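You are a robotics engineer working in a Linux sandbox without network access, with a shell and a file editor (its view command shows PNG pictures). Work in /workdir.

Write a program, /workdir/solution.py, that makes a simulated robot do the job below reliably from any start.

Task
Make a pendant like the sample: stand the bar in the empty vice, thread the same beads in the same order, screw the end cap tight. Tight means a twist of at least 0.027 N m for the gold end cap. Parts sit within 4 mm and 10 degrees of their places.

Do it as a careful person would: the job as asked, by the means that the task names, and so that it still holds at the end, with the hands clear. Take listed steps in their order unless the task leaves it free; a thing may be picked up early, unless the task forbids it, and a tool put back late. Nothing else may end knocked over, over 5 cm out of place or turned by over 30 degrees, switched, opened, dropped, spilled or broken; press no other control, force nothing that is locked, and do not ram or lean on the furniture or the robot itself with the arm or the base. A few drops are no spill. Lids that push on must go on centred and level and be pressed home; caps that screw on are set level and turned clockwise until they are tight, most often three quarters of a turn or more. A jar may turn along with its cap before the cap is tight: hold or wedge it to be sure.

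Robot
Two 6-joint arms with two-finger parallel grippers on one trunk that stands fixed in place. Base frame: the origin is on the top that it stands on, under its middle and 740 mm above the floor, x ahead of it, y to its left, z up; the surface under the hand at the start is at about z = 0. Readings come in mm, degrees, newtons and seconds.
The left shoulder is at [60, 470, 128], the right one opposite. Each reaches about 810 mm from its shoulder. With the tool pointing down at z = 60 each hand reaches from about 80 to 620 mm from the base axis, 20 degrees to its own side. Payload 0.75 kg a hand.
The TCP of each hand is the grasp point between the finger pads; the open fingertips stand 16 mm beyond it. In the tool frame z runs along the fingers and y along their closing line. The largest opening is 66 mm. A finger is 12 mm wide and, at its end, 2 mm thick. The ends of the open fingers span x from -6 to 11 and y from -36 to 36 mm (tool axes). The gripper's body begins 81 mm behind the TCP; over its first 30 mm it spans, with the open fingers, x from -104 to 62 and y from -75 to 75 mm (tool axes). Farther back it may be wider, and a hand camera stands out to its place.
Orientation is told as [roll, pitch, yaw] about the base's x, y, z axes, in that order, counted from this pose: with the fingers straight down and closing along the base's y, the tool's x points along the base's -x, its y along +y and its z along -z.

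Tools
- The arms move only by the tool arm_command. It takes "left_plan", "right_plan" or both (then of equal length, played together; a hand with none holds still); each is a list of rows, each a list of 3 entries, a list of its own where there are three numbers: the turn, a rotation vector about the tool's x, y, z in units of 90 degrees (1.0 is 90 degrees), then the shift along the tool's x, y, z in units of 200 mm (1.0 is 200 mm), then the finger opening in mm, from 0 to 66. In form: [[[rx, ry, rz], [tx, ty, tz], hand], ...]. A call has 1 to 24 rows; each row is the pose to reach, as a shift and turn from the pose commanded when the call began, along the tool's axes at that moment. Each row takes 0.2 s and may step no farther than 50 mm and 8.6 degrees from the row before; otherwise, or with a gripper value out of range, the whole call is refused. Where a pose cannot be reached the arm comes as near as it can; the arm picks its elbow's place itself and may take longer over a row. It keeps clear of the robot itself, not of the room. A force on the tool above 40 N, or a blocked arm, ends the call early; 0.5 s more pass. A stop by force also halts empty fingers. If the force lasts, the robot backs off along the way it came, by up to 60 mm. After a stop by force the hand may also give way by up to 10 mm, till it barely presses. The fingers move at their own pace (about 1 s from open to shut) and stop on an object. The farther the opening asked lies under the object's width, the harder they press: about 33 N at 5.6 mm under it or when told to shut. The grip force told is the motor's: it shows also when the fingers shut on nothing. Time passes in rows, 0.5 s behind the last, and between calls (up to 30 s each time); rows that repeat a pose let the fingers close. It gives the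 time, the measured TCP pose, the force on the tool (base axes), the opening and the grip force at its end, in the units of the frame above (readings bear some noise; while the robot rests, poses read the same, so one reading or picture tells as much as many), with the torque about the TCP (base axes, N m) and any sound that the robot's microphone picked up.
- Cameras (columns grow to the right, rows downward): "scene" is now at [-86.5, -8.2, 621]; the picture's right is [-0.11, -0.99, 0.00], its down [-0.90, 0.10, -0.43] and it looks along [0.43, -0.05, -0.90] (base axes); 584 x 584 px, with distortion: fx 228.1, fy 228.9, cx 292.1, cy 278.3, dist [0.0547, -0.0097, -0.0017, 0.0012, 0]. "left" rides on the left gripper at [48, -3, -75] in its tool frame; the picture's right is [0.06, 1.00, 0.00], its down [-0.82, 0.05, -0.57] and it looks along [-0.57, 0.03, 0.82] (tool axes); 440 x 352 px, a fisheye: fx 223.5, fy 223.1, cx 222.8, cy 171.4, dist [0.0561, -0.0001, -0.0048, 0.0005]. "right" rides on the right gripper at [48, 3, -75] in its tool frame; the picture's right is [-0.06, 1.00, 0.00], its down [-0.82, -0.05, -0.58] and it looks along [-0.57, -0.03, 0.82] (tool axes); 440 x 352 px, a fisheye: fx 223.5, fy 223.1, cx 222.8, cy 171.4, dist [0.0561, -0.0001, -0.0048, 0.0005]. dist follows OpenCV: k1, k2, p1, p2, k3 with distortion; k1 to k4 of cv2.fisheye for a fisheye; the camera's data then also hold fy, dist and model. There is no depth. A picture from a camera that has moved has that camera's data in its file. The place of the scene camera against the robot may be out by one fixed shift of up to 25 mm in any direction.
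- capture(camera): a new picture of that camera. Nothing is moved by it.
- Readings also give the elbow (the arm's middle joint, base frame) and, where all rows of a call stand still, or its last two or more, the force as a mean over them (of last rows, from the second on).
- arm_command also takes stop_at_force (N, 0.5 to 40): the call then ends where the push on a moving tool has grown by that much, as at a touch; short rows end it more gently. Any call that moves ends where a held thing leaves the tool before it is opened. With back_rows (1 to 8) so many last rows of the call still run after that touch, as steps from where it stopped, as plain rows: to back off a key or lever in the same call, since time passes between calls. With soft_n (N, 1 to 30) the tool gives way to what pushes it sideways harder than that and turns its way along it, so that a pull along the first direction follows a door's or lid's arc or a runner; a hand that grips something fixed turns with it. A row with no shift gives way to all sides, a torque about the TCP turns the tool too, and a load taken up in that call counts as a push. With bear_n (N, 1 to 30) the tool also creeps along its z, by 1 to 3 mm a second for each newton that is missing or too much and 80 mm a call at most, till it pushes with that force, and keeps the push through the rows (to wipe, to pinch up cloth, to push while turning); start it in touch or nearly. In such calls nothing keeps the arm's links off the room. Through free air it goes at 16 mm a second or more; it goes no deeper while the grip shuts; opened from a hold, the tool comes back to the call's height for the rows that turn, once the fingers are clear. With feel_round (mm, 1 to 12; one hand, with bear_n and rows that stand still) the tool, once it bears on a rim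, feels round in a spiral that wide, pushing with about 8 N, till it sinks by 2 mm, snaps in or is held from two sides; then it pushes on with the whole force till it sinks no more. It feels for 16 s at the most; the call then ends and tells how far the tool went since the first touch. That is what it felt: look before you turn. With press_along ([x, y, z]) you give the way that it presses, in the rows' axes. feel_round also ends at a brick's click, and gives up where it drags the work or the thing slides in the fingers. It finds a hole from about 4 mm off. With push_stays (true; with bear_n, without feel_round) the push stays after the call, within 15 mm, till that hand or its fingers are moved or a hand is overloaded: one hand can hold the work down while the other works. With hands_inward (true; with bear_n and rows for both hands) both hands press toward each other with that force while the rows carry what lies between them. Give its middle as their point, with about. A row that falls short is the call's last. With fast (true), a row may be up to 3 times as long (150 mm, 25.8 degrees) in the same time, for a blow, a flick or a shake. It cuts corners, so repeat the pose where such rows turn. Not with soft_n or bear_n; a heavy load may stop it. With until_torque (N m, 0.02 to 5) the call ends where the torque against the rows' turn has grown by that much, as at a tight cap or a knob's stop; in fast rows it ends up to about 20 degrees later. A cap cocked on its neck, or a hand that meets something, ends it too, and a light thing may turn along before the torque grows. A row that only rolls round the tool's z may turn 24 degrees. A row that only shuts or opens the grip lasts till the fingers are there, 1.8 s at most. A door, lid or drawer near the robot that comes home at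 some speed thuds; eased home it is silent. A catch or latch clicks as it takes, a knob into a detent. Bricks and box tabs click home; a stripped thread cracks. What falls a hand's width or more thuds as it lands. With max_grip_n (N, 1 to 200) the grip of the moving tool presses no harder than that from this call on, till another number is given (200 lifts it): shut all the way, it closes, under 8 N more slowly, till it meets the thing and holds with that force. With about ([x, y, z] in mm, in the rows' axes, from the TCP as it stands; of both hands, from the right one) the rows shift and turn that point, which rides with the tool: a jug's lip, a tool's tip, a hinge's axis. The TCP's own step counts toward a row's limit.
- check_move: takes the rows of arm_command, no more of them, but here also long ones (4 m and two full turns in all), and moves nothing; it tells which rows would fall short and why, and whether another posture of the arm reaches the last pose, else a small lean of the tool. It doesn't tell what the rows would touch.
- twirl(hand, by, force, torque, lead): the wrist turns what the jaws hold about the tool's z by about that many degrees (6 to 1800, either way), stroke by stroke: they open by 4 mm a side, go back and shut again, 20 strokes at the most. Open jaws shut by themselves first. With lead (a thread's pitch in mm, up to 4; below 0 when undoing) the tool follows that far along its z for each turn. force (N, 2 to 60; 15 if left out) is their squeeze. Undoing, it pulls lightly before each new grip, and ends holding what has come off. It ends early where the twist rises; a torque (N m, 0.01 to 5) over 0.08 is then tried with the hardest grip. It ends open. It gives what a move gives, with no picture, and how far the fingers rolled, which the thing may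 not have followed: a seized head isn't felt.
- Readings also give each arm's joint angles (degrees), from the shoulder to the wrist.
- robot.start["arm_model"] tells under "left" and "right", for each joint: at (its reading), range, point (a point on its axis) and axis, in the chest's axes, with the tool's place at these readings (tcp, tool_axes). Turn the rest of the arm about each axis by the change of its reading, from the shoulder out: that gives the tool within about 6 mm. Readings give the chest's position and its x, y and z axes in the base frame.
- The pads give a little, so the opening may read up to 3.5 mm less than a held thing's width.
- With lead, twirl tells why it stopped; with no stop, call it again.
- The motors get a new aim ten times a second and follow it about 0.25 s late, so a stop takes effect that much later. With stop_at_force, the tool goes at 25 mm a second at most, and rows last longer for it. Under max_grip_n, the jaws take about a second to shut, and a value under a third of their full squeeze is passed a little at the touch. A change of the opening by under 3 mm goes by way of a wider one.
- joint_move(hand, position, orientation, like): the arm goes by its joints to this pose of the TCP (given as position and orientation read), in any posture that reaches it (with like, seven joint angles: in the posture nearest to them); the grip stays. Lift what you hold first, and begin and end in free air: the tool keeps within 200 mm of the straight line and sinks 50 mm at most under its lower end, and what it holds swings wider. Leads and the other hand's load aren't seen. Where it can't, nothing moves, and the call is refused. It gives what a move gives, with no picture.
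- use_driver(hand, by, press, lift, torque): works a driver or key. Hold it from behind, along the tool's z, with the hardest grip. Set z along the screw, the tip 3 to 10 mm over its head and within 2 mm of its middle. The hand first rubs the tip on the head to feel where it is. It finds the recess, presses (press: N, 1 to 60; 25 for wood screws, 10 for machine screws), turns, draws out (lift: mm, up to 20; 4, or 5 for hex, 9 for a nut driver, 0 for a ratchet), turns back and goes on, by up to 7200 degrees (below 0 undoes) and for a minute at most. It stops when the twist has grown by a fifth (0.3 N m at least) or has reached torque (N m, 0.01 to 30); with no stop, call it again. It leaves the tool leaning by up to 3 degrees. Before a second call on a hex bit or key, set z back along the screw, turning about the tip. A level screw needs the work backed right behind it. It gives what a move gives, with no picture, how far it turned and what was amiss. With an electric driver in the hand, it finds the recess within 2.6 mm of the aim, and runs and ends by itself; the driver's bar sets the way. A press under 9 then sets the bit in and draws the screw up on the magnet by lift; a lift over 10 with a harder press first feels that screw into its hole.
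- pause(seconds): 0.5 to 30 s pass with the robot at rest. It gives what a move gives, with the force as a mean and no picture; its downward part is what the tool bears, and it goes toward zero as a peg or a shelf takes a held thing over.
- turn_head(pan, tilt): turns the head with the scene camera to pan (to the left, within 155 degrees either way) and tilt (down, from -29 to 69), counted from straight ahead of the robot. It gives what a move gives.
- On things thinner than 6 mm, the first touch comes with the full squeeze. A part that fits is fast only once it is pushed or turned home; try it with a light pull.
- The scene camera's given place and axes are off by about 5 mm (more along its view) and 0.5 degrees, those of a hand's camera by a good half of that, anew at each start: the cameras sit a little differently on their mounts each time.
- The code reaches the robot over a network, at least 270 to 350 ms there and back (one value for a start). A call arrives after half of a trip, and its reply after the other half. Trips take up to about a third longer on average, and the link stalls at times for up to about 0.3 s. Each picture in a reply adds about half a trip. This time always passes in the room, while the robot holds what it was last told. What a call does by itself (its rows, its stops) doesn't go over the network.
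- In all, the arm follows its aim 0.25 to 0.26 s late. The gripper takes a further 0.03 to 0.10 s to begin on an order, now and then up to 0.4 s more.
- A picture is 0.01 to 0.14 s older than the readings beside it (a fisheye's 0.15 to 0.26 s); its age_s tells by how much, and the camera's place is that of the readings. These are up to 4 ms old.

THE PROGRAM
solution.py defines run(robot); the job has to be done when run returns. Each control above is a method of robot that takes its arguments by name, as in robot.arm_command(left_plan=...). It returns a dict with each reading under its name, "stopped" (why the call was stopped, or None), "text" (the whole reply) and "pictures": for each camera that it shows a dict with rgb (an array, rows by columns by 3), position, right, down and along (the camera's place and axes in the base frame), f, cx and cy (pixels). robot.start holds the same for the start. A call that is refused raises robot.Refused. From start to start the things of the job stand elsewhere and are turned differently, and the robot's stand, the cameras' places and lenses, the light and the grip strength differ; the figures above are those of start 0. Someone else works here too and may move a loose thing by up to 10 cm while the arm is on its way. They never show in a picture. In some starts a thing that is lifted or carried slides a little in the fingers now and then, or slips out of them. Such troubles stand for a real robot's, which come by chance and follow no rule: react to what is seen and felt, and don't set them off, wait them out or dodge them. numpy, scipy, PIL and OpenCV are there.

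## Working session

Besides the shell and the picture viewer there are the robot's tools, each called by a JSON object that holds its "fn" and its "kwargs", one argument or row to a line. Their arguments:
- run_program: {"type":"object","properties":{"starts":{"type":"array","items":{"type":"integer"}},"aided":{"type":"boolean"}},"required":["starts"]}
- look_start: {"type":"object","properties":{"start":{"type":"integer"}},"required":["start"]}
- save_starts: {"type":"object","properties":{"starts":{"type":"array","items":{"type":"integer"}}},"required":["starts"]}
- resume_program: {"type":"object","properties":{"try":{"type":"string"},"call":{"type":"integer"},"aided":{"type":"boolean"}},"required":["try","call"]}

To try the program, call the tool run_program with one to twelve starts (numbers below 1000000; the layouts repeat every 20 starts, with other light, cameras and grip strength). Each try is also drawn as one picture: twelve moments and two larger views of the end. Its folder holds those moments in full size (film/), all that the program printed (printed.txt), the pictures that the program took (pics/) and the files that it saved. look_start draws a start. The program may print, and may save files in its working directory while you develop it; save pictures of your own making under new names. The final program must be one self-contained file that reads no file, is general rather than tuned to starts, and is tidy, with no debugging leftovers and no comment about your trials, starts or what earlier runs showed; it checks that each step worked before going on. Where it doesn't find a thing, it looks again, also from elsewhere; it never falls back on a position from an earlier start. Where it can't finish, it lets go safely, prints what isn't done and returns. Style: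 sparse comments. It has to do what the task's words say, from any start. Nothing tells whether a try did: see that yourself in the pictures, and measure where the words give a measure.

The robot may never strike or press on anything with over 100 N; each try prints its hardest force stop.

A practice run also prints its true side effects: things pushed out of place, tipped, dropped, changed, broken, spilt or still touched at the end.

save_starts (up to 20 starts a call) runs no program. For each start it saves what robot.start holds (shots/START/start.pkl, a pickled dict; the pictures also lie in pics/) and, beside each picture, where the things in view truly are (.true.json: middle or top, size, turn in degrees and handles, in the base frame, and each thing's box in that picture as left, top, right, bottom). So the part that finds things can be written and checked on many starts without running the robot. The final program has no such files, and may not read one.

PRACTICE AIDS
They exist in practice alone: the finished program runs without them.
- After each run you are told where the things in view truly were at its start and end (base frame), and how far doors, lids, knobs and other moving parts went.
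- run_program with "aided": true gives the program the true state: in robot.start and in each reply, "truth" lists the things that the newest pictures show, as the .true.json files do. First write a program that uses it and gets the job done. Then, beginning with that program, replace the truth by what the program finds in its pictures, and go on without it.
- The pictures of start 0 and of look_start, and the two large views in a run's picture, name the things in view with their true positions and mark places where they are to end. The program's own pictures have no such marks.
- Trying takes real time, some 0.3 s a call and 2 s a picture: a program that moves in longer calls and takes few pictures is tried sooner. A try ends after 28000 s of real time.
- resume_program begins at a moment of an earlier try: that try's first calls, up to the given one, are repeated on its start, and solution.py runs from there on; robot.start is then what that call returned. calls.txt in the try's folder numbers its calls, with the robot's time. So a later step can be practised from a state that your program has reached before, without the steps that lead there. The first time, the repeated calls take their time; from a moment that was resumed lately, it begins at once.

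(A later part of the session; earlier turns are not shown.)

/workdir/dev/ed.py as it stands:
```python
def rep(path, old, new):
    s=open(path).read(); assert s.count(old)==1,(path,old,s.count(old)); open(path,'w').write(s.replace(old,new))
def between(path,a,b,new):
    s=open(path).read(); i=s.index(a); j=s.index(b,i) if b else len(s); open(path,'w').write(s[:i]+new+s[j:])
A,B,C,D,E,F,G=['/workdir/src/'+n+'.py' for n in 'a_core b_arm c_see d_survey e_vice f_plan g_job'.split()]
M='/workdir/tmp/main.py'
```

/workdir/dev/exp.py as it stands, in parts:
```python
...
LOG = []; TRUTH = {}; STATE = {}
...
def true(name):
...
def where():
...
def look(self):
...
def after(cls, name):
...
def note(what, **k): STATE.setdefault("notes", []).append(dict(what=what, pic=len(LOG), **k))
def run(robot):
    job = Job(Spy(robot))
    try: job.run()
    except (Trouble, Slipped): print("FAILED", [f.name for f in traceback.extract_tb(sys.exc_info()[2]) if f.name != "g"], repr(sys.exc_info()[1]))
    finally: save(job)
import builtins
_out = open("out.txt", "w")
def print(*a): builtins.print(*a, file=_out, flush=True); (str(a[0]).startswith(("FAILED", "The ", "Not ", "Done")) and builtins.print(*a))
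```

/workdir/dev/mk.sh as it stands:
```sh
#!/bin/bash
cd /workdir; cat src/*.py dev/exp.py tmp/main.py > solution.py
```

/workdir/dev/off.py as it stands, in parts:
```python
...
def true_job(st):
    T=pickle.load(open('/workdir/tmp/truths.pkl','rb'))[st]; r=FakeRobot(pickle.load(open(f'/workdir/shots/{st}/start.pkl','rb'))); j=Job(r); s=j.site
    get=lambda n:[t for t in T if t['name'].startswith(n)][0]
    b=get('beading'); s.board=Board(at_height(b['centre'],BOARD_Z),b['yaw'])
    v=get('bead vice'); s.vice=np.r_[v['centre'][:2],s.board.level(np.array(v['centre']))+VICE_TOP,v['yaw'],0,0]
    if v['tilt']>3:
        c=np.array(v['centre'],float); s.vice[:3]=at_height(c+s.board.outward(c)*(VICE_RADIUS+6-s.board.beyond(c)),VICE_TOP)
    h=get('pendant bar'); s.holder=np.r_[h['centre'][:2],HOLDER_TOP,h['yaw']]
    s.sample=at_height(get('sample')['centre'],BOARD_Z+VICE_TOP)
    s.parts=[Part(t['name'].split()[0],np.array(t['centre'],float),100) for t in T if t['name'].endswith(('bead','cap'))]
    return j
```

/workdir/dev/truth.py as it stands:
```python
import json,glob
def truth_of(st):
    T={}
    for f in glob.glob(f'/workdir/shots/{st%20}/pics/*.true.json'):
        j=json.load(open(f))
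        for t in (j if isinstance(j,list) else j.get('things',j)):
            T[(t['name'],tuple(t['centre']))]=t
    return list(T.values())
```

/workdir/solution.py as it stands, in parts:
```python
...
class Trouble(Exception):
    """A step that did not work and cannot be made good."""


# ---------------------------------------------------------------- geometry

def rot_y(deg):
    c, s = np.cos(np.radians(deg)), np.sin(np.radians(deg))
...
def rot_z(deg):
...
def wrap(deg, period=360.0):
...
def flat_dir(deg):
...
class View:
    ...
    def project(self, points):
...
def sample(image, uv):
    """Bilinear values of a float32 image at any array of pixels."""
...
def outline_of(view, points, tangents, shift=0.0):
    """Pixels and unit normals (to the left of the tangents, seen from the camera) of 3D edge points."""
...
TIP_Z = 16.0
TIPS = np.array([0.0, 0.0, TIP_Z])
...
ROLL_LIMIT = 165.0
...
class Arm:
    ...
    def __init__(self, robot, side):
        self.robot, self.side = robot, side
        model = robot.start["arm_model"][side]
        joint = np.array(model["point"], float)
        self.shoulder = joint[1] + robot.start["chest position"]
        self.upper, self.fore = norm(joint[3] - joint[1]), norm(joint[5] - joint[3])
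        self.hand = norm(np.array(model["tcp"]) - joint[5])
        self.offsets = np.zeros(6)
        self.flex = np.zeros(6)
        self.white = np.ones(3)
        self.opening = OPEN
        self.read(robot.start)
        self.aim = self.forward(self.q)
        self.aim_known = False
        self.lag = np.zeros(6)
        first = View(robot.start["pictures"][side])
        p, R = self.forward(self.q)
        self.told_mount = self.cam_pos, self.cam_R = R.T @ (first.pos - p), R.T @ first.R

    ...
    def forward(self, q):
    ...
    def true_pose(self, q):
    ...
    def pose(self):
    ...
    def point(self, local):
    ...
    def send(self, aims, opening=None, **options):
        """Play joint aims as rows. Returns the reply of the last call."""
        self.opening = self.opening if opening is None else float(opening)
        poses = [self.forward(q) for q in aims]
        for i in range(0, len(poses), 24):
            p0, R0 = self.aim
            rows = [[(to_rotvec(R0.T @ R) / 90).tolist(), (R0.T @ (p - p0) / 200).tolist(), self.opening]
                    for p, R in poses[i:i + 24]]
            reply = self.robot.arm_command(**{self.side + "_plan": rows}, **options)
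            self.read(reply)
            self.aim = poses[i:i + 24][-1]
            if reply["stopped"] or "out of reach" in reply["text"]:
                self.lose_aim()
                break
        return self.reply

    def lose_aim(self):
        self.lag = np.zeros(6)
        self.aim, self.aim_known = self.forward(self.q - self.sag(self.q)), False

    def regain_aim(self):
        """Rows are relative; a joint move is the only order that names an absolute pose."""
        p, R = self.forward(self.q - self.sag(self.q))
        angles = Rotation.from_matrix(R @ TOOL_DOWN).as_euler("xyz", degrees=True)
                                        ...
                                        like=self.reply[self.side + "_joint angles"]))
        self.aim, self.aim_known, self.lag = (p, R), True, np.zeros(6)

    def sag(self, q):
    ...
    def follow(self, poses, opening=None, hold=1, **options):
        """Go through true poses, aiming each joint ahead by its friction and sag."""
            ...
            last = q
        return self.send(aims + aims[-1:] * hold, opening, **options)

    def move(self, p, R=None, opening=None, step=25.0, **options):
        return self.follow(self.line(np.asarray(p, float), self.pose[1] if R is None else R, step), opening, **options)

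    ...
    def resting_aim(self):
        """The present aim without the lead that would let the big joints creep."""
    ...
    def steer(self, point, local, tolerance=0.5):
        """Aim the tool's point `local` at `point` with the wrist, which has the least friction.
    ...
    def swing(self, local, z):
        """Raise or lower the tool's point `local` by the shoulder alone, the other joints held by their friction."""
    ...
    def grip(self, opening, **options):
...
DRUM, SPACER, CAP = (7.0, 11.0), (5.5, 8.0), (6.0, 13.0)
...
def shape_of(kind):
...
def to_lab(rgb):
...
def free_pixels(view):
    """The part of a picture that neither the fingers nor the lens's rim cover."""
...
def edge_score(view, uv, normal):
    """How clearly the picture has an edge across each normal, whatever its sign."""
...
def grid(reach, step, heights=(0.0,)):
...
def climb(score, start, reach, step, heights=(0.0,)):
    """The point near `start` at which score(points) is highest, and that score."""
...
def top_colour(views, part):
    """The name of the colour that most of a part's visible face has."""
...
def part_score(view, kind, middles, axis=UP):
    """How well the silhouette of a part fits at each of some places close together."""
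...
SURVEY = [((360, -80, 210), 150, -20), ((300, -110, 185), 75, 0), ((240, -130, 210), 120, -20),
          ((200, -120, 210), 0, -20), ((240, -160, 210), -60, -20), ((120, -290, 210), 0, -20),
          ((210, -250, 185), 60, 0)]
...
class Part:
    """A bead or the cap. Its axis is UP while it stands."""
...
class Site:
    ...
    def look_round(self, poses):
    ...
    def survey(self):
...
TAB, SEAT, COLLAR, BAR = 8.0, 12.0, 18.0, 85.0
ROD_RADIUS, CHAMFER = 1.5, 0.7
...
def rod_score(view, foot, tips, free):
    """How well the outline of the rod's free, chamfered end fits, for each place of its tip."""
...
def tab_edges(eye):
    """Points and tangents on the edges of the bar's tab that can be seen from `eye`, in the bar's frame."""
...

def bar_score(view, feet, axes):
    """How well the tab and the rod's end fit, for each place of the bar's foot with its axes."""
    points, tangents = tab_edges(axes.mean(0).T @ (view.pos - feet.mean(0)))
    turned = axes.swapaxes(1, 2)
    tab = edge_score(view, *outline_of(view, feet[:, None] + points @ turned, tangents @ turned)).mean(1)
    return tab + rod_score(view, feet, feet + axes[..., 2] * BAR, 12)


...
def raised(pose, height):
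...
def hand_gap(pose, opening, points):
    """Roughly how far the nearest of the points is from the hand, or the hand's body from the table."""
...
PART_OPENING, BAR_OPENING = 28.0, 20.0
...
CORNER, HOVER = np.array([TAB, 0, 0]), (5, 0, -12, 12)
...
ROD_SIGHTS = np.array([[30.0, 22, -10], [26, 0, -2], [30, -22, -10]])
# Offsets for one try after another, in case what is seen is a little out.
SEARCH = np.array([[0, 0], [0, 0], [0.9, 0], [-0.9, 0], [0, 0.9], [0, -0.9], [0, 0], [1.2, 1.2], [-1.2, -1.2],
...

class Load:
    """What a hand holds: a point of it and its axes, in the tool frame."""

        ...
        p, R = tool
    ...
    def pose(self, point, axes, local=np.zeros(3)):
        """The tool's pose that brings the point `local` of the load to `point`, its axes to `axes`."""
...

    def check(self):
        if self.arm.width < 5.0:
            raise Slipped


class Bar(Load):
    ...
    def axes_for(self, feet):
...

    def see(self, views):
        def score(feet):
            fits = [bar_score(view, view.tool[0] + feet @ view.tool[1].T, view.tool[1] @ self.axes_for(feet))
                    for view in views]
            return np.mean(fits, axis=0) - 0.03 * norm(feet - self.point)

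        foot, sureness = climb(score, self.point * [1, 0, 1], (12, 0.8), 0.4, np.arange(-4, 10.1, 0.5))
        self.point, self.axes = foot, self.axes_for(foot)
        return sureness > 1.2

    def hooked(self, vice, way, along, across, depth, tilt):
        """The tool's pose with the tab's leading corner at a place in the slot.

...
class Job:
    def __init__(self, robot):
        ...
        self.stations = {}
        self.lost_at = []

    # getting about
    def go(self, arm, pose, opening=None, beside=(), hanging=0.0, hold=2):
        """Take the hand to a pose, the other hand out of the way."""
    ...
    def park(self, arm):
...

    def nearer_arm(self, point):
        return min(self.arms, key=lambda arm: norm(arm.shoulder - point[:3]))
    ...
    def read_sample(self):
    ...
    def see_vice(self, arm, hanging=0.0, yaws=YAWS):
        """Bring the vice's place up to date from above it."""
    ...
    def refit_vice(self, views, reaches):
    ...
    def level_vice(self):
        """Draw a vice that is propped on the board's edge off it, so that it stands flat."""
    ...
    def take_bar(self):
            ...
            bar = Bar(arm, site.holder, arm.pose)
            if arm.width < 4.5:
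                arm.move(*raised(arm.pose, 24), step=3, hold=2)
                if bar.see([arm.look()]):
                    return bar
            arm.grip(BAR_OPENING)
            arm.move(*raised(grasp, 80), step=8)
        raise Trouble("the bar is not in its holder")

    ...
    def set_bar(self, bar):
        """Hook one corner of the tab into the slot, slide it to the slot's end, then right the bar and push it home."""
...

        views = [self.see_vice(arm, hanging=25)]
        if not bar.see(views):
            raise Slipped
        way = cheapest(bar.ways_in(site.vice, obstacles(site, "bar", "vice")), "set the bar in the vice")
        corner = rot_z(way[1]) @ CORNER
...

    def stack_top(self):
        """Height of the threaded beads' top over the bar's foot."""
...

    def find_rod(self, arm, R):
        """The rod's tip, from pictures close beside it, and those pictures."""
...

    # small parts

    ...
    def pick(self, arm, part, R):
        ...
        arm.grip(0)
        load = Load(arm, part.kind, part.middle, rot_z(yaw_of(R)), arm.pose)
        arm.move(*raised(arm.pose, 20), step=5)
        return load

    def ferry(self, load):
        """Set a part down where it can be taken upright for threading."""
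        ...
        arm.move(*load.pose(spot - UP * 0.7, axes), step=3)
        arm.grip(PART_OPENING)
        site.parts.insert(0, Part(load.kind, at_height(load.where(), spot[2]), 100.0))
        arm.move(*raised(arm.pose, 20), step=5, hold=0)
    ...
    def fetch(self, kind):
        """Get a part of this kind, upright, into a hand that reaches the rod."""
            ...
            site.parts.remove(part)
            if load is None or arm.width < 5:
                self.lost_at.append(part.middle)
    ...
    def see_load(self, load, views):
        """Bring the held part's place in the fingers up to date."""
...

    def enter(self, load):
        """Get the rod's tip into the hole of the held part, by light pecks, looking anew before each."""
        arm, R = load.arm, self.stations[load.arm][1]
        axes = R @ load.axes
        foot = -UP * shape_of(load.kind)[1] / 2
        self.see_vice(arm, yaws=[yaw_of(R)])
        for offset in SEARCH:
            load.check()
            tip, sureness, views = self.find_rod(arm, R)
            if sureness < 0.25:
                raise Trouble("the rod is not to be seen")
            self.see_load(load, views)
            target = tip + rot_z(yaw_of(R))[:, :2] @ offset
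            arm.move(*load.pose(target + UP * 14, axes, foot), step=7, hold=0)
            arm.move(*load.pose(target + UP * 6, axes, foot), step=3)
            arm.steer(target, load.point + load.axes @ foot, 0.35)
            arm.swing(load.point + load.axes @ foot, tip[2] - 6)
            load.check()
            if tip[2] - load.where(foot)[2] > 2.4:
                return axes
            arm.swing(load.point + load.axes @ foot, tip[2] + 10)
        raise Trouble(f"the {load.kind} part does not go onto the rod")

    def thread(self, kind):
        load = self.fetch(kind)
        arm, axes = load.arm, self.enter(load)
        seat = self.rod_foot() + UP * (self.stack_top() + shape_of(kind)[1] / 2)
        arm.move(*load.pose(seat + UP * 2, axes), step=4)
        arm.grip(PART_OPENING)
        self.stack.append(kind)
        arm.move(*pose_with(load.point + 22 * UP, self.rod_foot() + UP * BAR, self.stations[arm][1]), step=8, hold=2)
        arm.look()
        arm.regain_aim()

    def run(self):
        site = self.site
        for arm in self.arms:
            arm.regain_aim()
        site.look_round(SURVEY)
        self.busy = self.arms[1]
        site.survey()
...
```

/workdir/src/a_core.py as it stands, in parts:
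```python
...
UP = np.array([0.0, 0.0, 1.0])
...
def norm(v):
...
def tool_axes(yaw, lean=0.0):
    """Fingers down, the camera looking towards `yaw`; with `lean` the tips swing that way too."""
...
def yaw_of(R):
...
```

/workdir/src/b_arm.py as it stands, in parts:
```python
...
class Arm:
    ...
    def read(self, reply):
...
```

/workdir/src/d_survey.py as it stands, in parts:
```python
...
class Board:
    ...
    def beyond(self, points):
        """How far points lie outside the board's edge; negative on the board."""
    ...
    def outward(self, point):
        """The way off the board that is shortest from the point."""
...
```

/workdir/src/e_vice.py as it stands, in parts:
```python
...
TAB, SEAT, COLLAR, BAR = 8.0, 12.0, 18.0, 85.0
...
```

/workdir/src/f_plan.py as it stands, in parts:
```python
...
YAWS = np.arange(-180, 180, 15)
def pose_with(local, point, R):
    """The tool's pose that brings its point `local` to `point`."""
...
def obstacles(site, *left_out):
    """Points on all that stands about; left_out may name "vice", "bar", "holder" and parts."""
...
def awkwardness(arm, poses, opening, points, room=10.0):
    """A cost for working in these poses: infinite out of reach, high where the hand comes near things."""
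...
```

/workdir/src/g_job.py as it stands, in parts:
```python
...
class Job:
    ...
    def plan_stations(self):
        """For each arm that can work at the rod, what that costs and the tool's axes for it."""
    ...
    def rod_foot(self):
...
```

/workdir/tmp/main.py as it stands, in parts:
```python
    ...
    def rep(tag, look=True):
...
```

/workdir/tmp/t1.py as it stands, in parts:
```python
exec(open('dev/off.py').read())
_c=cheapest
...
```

```bash
cd /workdir && cat > tmp/t2.py <<'EOF'
exec(open('dev/off.py').read())
TT=pickle.load(open('tmp/truths.pkl','rb'))
for st in (4,7,11,13,16):
    j=true_job(st); v=[t for t in TT[st] if t['name'].startswith('bead vice')][0]; c=np.array(v['centre'],float)
    print(st,c,v['yaw'],'tilt',v['tilt'],'beyond',j.site.board.beyond(c).round(1),j.site.board.outward(c),'board',j.site.board.middle,j.site.board.yaw,'near',sorted([(int(norm((np.array(t['centre'])-c)[:2])),t['name'][:6]) for t in TT[st] if t is not v and not t['name'].startswith('beading')])[:3])
for st in range(20):
    j=true_job(st); j.site.bar_in_vice=True
    try:
        j.plan_stations(); out=[]
        for arm,(c,R) in j.stations.items():
            pts=obstacles(j.site,'bar','vice'); tip=j.rod_foot()+UP*BAR
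            ok=[awkwardness(arm,[pose_with(np.array([0,0,11.]),tip,tool_axes(y))],24,pts,8)<40 for y in YAWS]
            out.append(f'{arm.side[0]} {c:.0f} {yaw_of(R):.0f} '+''.join('#' if o else '.' for o in ok))
        print(st,j.site.vice[:2],*out)
    except Exception as e: print(st,repr(e))
EOF
python tmp/t2.py
```

```text
4 [282. 103.  19.] -77.0 tilt 14 beyond 23.0 [ 1. -0.  0.] board [179.  60.  12.] 90.0 near [(69, 'pendan'), (167, 'teal d'), (169, 'sample')]
7 [279. 274.  18.] 68.0 tilt 13 beyond 26.0 [0. 1. 0.] board [217.  58.  12.] 90.0 near [(119, 'purple'), (130, 'sample'), (144, 'pendan')]
11 [290. -22.  18.] -77.0 tilt 12 beyond 28.9 [ 1.   -0.02  0.  ] board [180. -83.  12.] 89.0 near [(65, 'purple'), (71, 'pendan'), (99, 'blue d')]
13 [165. -72.  18.] -71.0 tilt 13 beyond 26.0 [-1. -0.  0.] board [271. -60.  12.] -90.0 near [(71, 'silver'), (89, 'pendan'), (128, 'orange')]
16 [  97. -336.   18.] -109.0 tilt 12 beyond 30.0 [-0. -1.  0.] board [ 158. -116.   12.] 90.0 near [(86, 'pink d'), (104, 'green '), (204, 'blue d')]
0 [ 162. -145.] r 0 75 ####..##################
1 [ 183. -182.] r 0 60 ####..##################
2 [293.  11.] l 0 -60 ###################..### r 5 60 ####..##################
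3 [174. 138.] l 0 -75 ###################..###
4 [295. 103.] l 0 -60 ####################..##
5 [170. -50.] l 4 -75 ##################..#### r 0 75 #####..#################
6 [ 102. -219.] r 0 75 #####..#################
7 [279. 284.] l 0 -45 #####################..#
8 [215. -40.] l 4 -75 ###################..### r 0 75 ####..##################
9 [ 147. -136.] r 0 75 #####..#################
10 [376. 142.] l 0 -45 ####################..##
11 [297.08 -22.12] l 7 45 ###################..### r 0 60 ####..##################
12 [188. -17.] l 0 -75 ##################..#### r 0 75 ####..##################
13 [155. -72.] l 8 30 ##################..#### r 0 75 #####..#################
14 [ 303. -177.] r 0 45 ###..###################
15 [309.  72.] l 0 -60 ####################..##
16 [  97. -342.] r 0 -225 ####..##################
17 [236. 197.] l 0 -45 ####################..##
18 [124. 182.] l 0 -45 ##################..####
19 [281.  72.] l 0 -60 ###################..###
```

```bash
cd /workdir && cp -r src tmp/src_bak1 && python - <<'EOF'
exec(open('dev/ed.py').read())
rep(A,'''    """A step that did not work and cannot be made good."""
''','''    """A step that did not work and cannot be made good."""


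class Mishap(Trouble):
    """Something went wrong that a new attempt may make good."""
''')
rep(B,'''            if reply["stopped"] or "out of reach" in reply["text"]:
                self.lose_aim()
                break
        return self.reply

    def lose_aim(self):
        self.lag = np.zeros(6)
        self.aim, self.aim_known = self.forward(self.q - self.sag(self.q)), False
''','''            if reply["stopped"] or "out of reach" in reply["text"]:
                self.regain_aim()
                if reply["stopped"]:
                    raise Mishap(reply["stopped"])
                break
''')
rep(B,'''        """Play joint aims as rows. Returns the reply of the last call."""''','''        """Play joint aims as rows."""''')
rep(B,'''        self.aim_known = False
''','')
rep(B,'self.aim, self.aim_known, self.lag = (p, R), True, np.zeros(6)','self.aim, self.lag = (p, R), np.zeros(6)')
s=open(B).read()
s=s.replace('return self.send(','self.send(').replace('return self.follow(','self.follow(')
s+='''
    def roll(self, by):
        """Turn the last joint alone. Returns the torque read against a clockwise turn."""
        aim, steps = self.resting_aim(), int(np.ceil(abs(by) / 20 + 1e-6))
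        self.send([aim + np.eye(6)[5] * by * k / steps for k in range(1, steps + 1)])
        return -self.forward(self.q)[1][:, 2] @ self.reply[self.side + "_wrist_torque"]
'''
open(B,'w').write(s)

rep(E,'''def bar_score(view, feet, axes):
    """How well the tab and the rod's end fit, for each place of the bar's foot with its axes."""
    points, tangents = tab_edges(axes.mean(0).T @ (view.pos - feet.mean(0)))
    turned = axes.swapaxes(1, 2)
    tab = edge_score(view, *outline_of(view, feet[:, None] + points @ turned, tangents @ turned)).mean(1)
    return tab + rod_score(view, feet, feet + axes[..., 2] * BAR, 12)
''','''def tab_score(view, feet, axes):
    """How well the tab fits, for each place of the bar's foot with its axes."""
    points, tangents = tab_edges(axes.mean(0).T @ (view.pos - feet.mean(0)))
    turned = axes.swapaxes(1, 2)
    return edge_score(view, *outline_of(view, feet[:, None] + points @ turned, tangents @ turned)).mean(1)


def end_score(view, feet, axes):
    """How clearly the rod is there up to its tip and not beyond it."""
    there, beyond = (rod_score(view, feet, feet + axes[..., 2] * length, 6) for length in (BAR, BAR + 7))
    return there - beyond


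def share_followed(views, patch, shift):
    """What share of the hand's shift between two pictures the surface at `patch` has followed."""
    shares = np.linspace(-0.3, 1.5, 19)
    colours = []
    for view, sign in zip(views, (-0.5, 0.5)):
        uv = view.project(patch + sign * shares[:, None, None] * shift)
        seen = sample(free_pixels(view), uv) > 0.9
        colours.append(np.where(seen[..., None], sample(to_lab(view.rgb), uv), np.nan))
    return shares[np.nanmean(norm(colours[0] - colours[1]), axis=1).argmin()]
''')

between(G,'# Offsets for one try after another','class Load:','''# The twist that counts as tight, and what is asked for on top of it for the noise of its reading (N m).
TIGHT, TWIST_MARGIN = 0.027, 0.014
CAP_GRIP = 19.0


class Knack:
    """A belief about the offset from what is seen at which a hole really meets the rod."""

    OFFSETS = grid(4.0, 0.2)[:, :2].reshape(41, 41, 2)

    def __init__(self):
        self.belief = np.exp(-norm(self.OFFSETS) ** 2 / 0.8)

    def loosen(self):
        self.belief = ndimage.gaussian_filter(self.belief / self.belief.sum(), (2.5, 1.5)) + 2e-5

    def best(self):
        return self.OFFSETS.reshape(-1, 2)[ndimage.gaussian_filter(self.belief, 2.5).argmax()]

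    def learn(self, offset, went_in):
        chance = 0.02 + 0.7 * np.exp(-(norm(self.OFFSETS - offset) / 1.1) ** 3)
        self.belief *= chance if went_in else 1 - chance


''')
rep(G,'''    def check(self):
        if self.arm.width < 5.0:
            raise Slipped
''','''    def held(self):
        width = 2 * (ROD_RADIUS if self.kind == "bar" else shape_of(self.kind)[0])
        return max(0.7, width - 4.5) < self.arm.width < width + 2

    def check(self):
        if not self.held():
            raise Mishap(f"the {self.kind} part is not in the fingers")
''')
between(G,'    def see(self, views):','    def hooked','''    def see(self, views):
        """Follow a slide by the rod's end, then a swivel by the tab."""
        for score, reach, slides, spread in ((end_score, 0, np.arange(-6, 14, 0.5), 2.0), (tab_score, 10, [0], 4.0)):
            up = self.axes[:, 2]
            moves = grid((reach, 0.8), 0.4, slides)
            feet = self.point * [1, 0, 1] + moves @ np.array([np.cross(up, [0, 1, 0]), [0, 1, 0], -up])
            fit = np.mean([score(view, view.tool[0] + feet @ view.tool[1].T, view.tool[1] @ self.axes_for(feet))
                           for view in views], axis=0)
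            self.point = feet[(fit + 0.4 * np.exp(-norm(moves[:, ::2] / spread) ** 2 / 2)).argmax()]
            self.axes = self.axes_for(self.point)

''')
rep(G,'''        self.lost_at = []
''','''        self.knacks = {arm: Knack() for arm in self.arms}
        self.lost_at = []
        self.load = None
''')
rep(G,'''            if arm.width < 4.5:
                arm.move(*raised(arm.pose, 24), step=3, hold=2)
                if bar.see([arm.look()]):
                    return bar
''','''            if bar.held():
                self.load = bar
                arm.move(*raised(arm.pose, 24), step=3, hold=2)
                return bar
''')
rep(G,'''        views = [self.see_vice(arm, hanging=25)]
        if not bar.see(views):
            raise Slipped
''','''        views = [self.see_vice(arm, hanging=25)]
        bar.check()
''')
rep(G,'''            if not bar.see(views):
                raise Slipped
''','''            bar.check()
            bar.see(views)
''')
rep(G,'''                arm.grip(BAR_OPENING)
                site.bar_in_vice = True
''','''                self.release(BAR_OPENING)
                site.bar_in_vice = True
''')
rep(G,'''    def nearer_arm(self''','''    def release(self, opening):
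        self.load = None
        self.busy.grip(opening)

    def nearer_arm(self''')
rep(G,'''        load = Load(arm, part.kind, part.middle, rot_z(yaw_of(R)), arm.pose)
        arm.move(*raised(arm.pose, 20), step=5)
        return load
''','''        self.load = Load(arm, part.kind, part.middle, rot_z(yaw_of(R)), arm.pose)
        arm.move(*raised(arm.pose, 20), step=5)
        return self.load
''')
rep(G,'''        arm.grip(PART_OPENING)
        site.parts.insert''','''        self.release(PART_OPENING)
        site.parts.insert''')
rep(G,'if load is None or arm.width < 5:','if load is None or not load.held():')
between(G,'    def find_rod(self','    # small parts','''    def rod_views(self, arm):
        """Pictures from close beside the rod's tip."""
        tip, R = self.rod_foot() + UP * BAR, self.stations[arm][1]
        above = pose_with(np.array([30.0, 0, TIP_Z + 14]), tip, R)
        self.go(arm, above, beside=["bar"], hold=0)
        views = []
        for local in ROD_SIGHTS:
            arm.move(*pose_with(local, tip, R), step=9, hold=2)
            views.append(arm.look())
        arm.move(*above, step=9, hold=0)
        self.refit_vice(views, (3, 1.5, 1.2))
        return views

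    def top_bead(self, views, stack):
        """The last bead of a stack as the pictures place it, and how well it fits there."""
        kind = stack[-1]
        height = stack_top(stack) - shape_of(kind)[1] / 2
        middle, fit = climb(lambda middles: np.mean([part_score(view, kind, middles) for view in views], 0),
                            self.rod_foot() + UP * height, 7 * height / BAR, 0.5)
        return Part(kind, middle), fit

    def find_tip(self, views):
        """The rod's tip, and how well the rod's outline fits there."""
        foot, free = self.rod_foot(), BAR - stack_top(self.stack)
        expected, spread = foot + UP * BAR, 4.0
        if self.stack:
            along = self.top_bead(views, self.stack)[0].middle - foot
            expected, spread = foot + along * BAR / along[2], BAR / along[2]

        def score(tips):
            return (np.mean([rod_score(view, foot, tips, free - 3) for view in views], axis=0)
                    - 0.1 * norm((tips - expected) / [spread, spread, 1.5]) ** 2)

        return climb(score, expected, 1.7 * spread + 0.4, 0.4, np.arange(-1.5, 1.6, 0.5))

''')
between(G,'    def stack_top(self):','    def rod_views','')
rep(G,'class Knack:','''def stack_top(stack):
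    """Height of the threaded beads' top over the bar's foot."""
    return COLLAR + sum(shape_of(kind)[1] for kind in stack)


class Knack:''')
between(G,'    def enter(self, load):',None,'''    def enter(self, load):
        """Get the rod's tip into the hole of the held part, by light pecks, looking anew before each."""
        arm, R = load.arm, self.stations[load.arm][1]
        axes, level = R @ load.axes, rot_z(yaw_of(R))
        foot = -UP * shape_of(load.kind)[1] / 2
        knack = self.knacks[arm]
        knack.loosen()
        self.see_vice(arm, yaws=[yaw_of(R)])
        for _ in range(16):
            views = self.rod_views(arm)
            load.check()
            self.see_load(load, views)
            tip = self.find_tip(views)[0]
            hole, target = load.point + load.axes @ foot, tip + level[:, :2] @ knack.best()
            arm.move(*load.pose(target + UP * 14, axes, foot), step=7, hold=0)
            arm.move(*load.pose(target + UP * 7, axes, foot), step=3)
            arm.steer(target, hole, 0.35)
            arm.swing(hole, tip[2] + 3)
            arm.steer(target, hole, 0.35)
            arm.swing(hole, tip[2] - 2)
            offset = (level.T @ (arm.point(hole) - tip))[:2]
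            for depth in (4.5, 7):
                arm.swing(hole, tip[2] - depth)
            went_in = self.cap_has_caught(load) if load.kind == "gold" else tip[2] - arm.point(hole)[2] > 3.6
            knack.learn(offset, went_in)
            if went_in:
                return axes
            arm.swing(hole, tip[2] + 10)
        raise Mishap(f"the {load.kind} part does not go onto the rod")

    def thread(self, kind):
        load = self.fetch(kind)
        arm, axes = load.arm, self.enter(load)
        seat = self.rod_foot() + UP * (stack_top(self.stack) + shape_of(kind)[1] / 2)
        arm.move(*load.pose(seat + UP * 2, axes), step=4)
        self.release(PART_OPENING)
        self.rise(arm)

    def rise(self, arm):
        """Straight up, till the fingertips are well over the rod."""
        arm.move(*raised(arm.pose, max(5.0, self.rod_foot()[2] + BAR + 22 - arm.point(TIPS)[2])), step=8)
        arm.regain_aim()

    def is_threaded(self, kind):
        arm = self.busy if self.busy in self.stations else next(iter(self.stations))
        views = self.rod_views(arm)
        bead, fit = self.top_bead(views, self.stack + [kind])
        self.debug = fit, top_colour(views, bead), bead.middle - self.site.vice[:3]
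        return fit > 0.6 and top_colour(views, bead) == kind

    # the cap

    def cap_has_caught(self, load):
        """Lift the cap a little and sway it: if it has caught the thread, the beads go with it."""
        arm, pressed = load.arm, load.where()
        arm.swing(load.point, pressed[2] + 4.5)
        middle, (ahead, aside) = load.where(), rot_z(yaw_of(arm.pose[1])).T[:2]
        views, places = [], []
        for side in (-1, 1):
            arm.steer(middle + side * 2.5 * aside, load.point)
            views.append(arm.look())
            places.append(load.where())
        arm.steer(middle, load.point)
        turns = np.radians(np.arange(-80, 81, 10))[:, None]
        girth = DRUM[0] * (np.cos(turns) * ahead + np.sin(turns) * aside)
        patch = np.concatenate([middle + girth - UP * below for below in np.arange(20, 45.0)])
        self.debug = share_followed(views, patch, places[1] - places[0]), places[1] - places[0], middle - pressed
        if share_followed(views, patch, places[1] - places[0]) < 0.33:
            return False
        arm.swing(load.point, pressed[2] + 1)
        return True

    def roll_range(self, arm):
        """The least and greatest reading of the last joint between which the hand can turn freely here."""
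        points, ends = obstacles(self.site, "bar", "vice"), []
        for way in (-10, 10):
            q = arm.q.copy()
            while abs(q[5] + way) < ROLL_LIMIT - 10 and hand_gap(
                    arm.true_pose(q + np.eye(6)[5] * way), PART_OPENING, points) > 8:
                q[5] += way
            ends.append(q[5])
        return ends

    def grip_cap(self, arm, roll):
        """Take a new hold of the cap, with the last joint at `roll`, and bring the pendant upright."""
        upright = self.rod_foot() + UP * (stack_top(self.stack) + CAP[1] / 2 + 1)
        local = np.array([1.5, 0, TIP_Z - CAP[1] / 2 + 2])
        self.release(PART_OPENING)
        arm.roll(roll - arm.q[5])
        arm.regain_aim()
        arm.move(*pose_with(local, upright, tool_axes(yaw_of(arm.pose[1]))), step=3)
        arm.swing(local, upright[2])
        view = arm.look()
        cap, fit = climb(lambda middles: part_score(view, "gold", middles), upright, 7, 0.5)
        self.debug = fit, cap - upright
        if fit < 0.4:
            raise Mishap("the cap is not on the rod")
        ahead = flat_dir(yaw_of(arm.pose[1]))
        arm.steer(upright + ahead * (ahead @ (cap - upright)), local)
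        arm.grip(0, max_grip_n=CAP_GRIP)
        arm.steer(upright, local * [0, 0, 1])

    def screw(self, arm):
        """Turn the cap till its twist, read against that of the idle hand, shows it tight."""
        low, high = self.roll_range(arm)
        self.release(PART_OPENING)
        arm.roll(low + 5 - arm.q[5])
        arm.roll(3)
        idle = np.mean([arm.roll(1.5) for _ in range(30)])
        turned = 0.0
        while turned < 2700:
            self.grip_cap(arm, low)
            while arm.q[5] < high - 20:
                twists = [arm.roll(20) - idle]
                while len(twists) < 17 and np.mean(twists) > TIGHT - 0.003:
                    twists.append(arm.roll(1.2) - idle)
                self.debug = turned + arm.q[5] - low, idle, twists
                if len(twists) == 17 and np.mean(twists[1:]) > TIGHT + TWIST_MARGIN:
                    return np.mean(twists[1:])
            turned += arm.q[5] - low
        raise Trouble("the cap does not come tight")

    def close(self):
        load = self.fetch("gold")
        self.enter(load)
        twist = self.screw(load.arm)
        self.release(PART_OPENING)
        self.rise(load.arm)
        return twist

    def recover(self):
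        """After a mishap: put down what is still held, or note where it was lost, and get the hand clear."""
        arm, load = self.busy, self.load
        if load and load.held():
            self.rise(arm)
            self.ferry(load)
        else:
            self.lost_at.append(arm.point(TIPS))
            self.release(PART_OPENING)
            self.rise(arm)

    def run(self):
        site = self.site
        for arm in self.arms:
            arm.regain_aim()
        site.look_round(SURVEY)
        self.busy = self.arms[1]
        site.survey()
        order = self.read_sample()
        print("The sample, from the vice up:", ", ".join(order))
        self.level_vice()
        self.set_bar(self.take_bar())
        self.plan_stations()
        if self.find_tip(self.rod_views(self.busy if self.busy in self.stations else next(iter(self.stations))))[1] < 0.4:
            raise Trouble("the bar does not stand in the vice")
        for kind in order:
            for _ in range(4):
                try:
                    self.thread(kind)
                except Mishap as mishap:
                    print("Not yet:", mishap)
                    self.recover()
                if self.is_threaded(kind):
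                    break
            else:
                raise Trouble(f"the {kind} bead is not on the rod")
            self.stack.append(kind)
        twist = self.close()
        self.park(self.busy)
        print(f"Done: the cap took a twist of {twist:.3f} N m.")
''')
s=open('dev/exp.py').read().replace('except (Trouble, Slipped)','except Trouble'); open('dev/exp.py','w').write(s)
open(M,'w').write('''import builtins
_out = open("out.txt", "w")
def print(*a): builtins.print(*a, file=_out, flush=True); (str(a[0]).startswith(("FAILED", "Not ", "Done")) and builtins.print(*a))
def tr(name): return " ".join(t[t.index("["):] for t in true(name))
@after(Job, "__init__")
def _(j, r, *a): STATE["job"] = j
@after(Job, "plan_bar")
def _(j, r): print("bar plan", r[0].side, round(wrap(yaw_of(r[1]) - j.site.holder[3])), "lean", round(np.degrees(np.arccos(-r[1][2, 2]))))
@after(Job, "see_vice")
def _(j, r, *a, **k):
    if "level" in where() or "set_bar" in where(): print("vice", len(LOG), j.site.vice, tr("bead vice"))
@after(Job, "examine")
def _(j, r, arm, part, R): print("examine", len(LOG), arm.side[0], part.kind, part.middle.round(1), np.array(j.scores), tr(part.kind)); note("examine", kind=part.kind, middle=part.middle.copy())
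@after(Job, "find_tip")
def _(j, r, *a):
    STATE["tip"] = r; note("rod", tip=r[0], vice=j.site.vice.copy(), stack=list(j.stack))
    if not where(): print("  rod", len(LOG), r[0] - j.site.vice[:3], round(r[1], 2), tr("pendant"))
@after(Job, "see_load")
def _(j, r, load, views): STATE["load"] = load, r; note("load", kind=load.kind, point=load.point.copy(), axes=load.axes)
@after(Bar, "see")
def _(bar, r, views): STATE["bar"] = bar; print("  bar seen", len(LOG), bar.point, round(np.degrees(np.arcsin(-bar.axes[0, 2])), 1), tr("pendant"))
@after(Arm, "grip")
def _(arm, r, opening, **k):
    if not opening: print("  grip", where(), arm.width, arm.reply[arm.side + "_grasp_force"])
@after(Arm, "follow")
def _(arm, r, *a, **k):
    j = STATE["job"]
    if where().endswith("set_bar") and "bar" in STATE:
        e = min((rot_z(j.site.vice[3]).T @ (STATE["bar"].where(s * CORNER) - j.site.vice[:3]) for s in (1, -1)), key=lambda e: e[2])
        if e[2] < 1: print("  bar", e)
@after(Knack, "learn")
def _(k, r, offset, went):
    j = STATE["job"]; load, fit = STATE["load"]; tip, sure = STATE["tip"]
    print("  peck", len(LOG), offset.round(1), "IN " if went else "out", round(tip[2] - load.where(-UP * shape_of(load.kind)[1] / 2)[2], 1), "rod", (tip - j.site.vice[:3]).round(1), round(sure, 1), "load", load.point.round(1), round(fit, 1))
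@after(Job, "cap_has_caught")
def _(j, r, load): print("  caught", r, *j.debug, tr("gold"))
@after(Job, "is_threaded")
def _(j, r, kind): print("  threaded", r, round(j.debug[0], 2), j.debug[1], j.debug[2].round(1), tr(kind)); note("threaded", kind=kind, vice=j.site.vice.copy(), stack=list(j.stack))
@after(Job, "grip_cap")
def _(j, r, arm, roll): print("  stroke", STATE["calls"], round(roll), round(j.debug[0], 1), j.debug[1].round(1), tr("gold"), tr("bead vice"))
@after(Job, "screw")
def _(j, r, arm): arm.look(); print("  screwed", round(j.debug[0]), round(j.debug[1], 3), np.array(j.debug[2]), tr("gold"), tr("bead vice"))
@after(Job, "plan_stations")
def _(j, r): print("stations", {a.side: (round(c), round(yaw_of(R))) for a, (c, R) in j.stations.items()})
@after(Job, "seek_parts")
def _(j, r, kind): print("sought", kind, [(p.kind, int(p.strength), p.middle.round().tolist()) for p in j.site.parts])
''')
EOF
cp tmp/main.py tmp/main_hooks.py; bash dev/mk.sh; python -c "
exec(open('solution.py').read())"; grep -n "Slipped\|self.stack_top\|lose_aim\|bar_score\|find_rod" solution.py; rm -f out.txt
```

```text
(no output)
```

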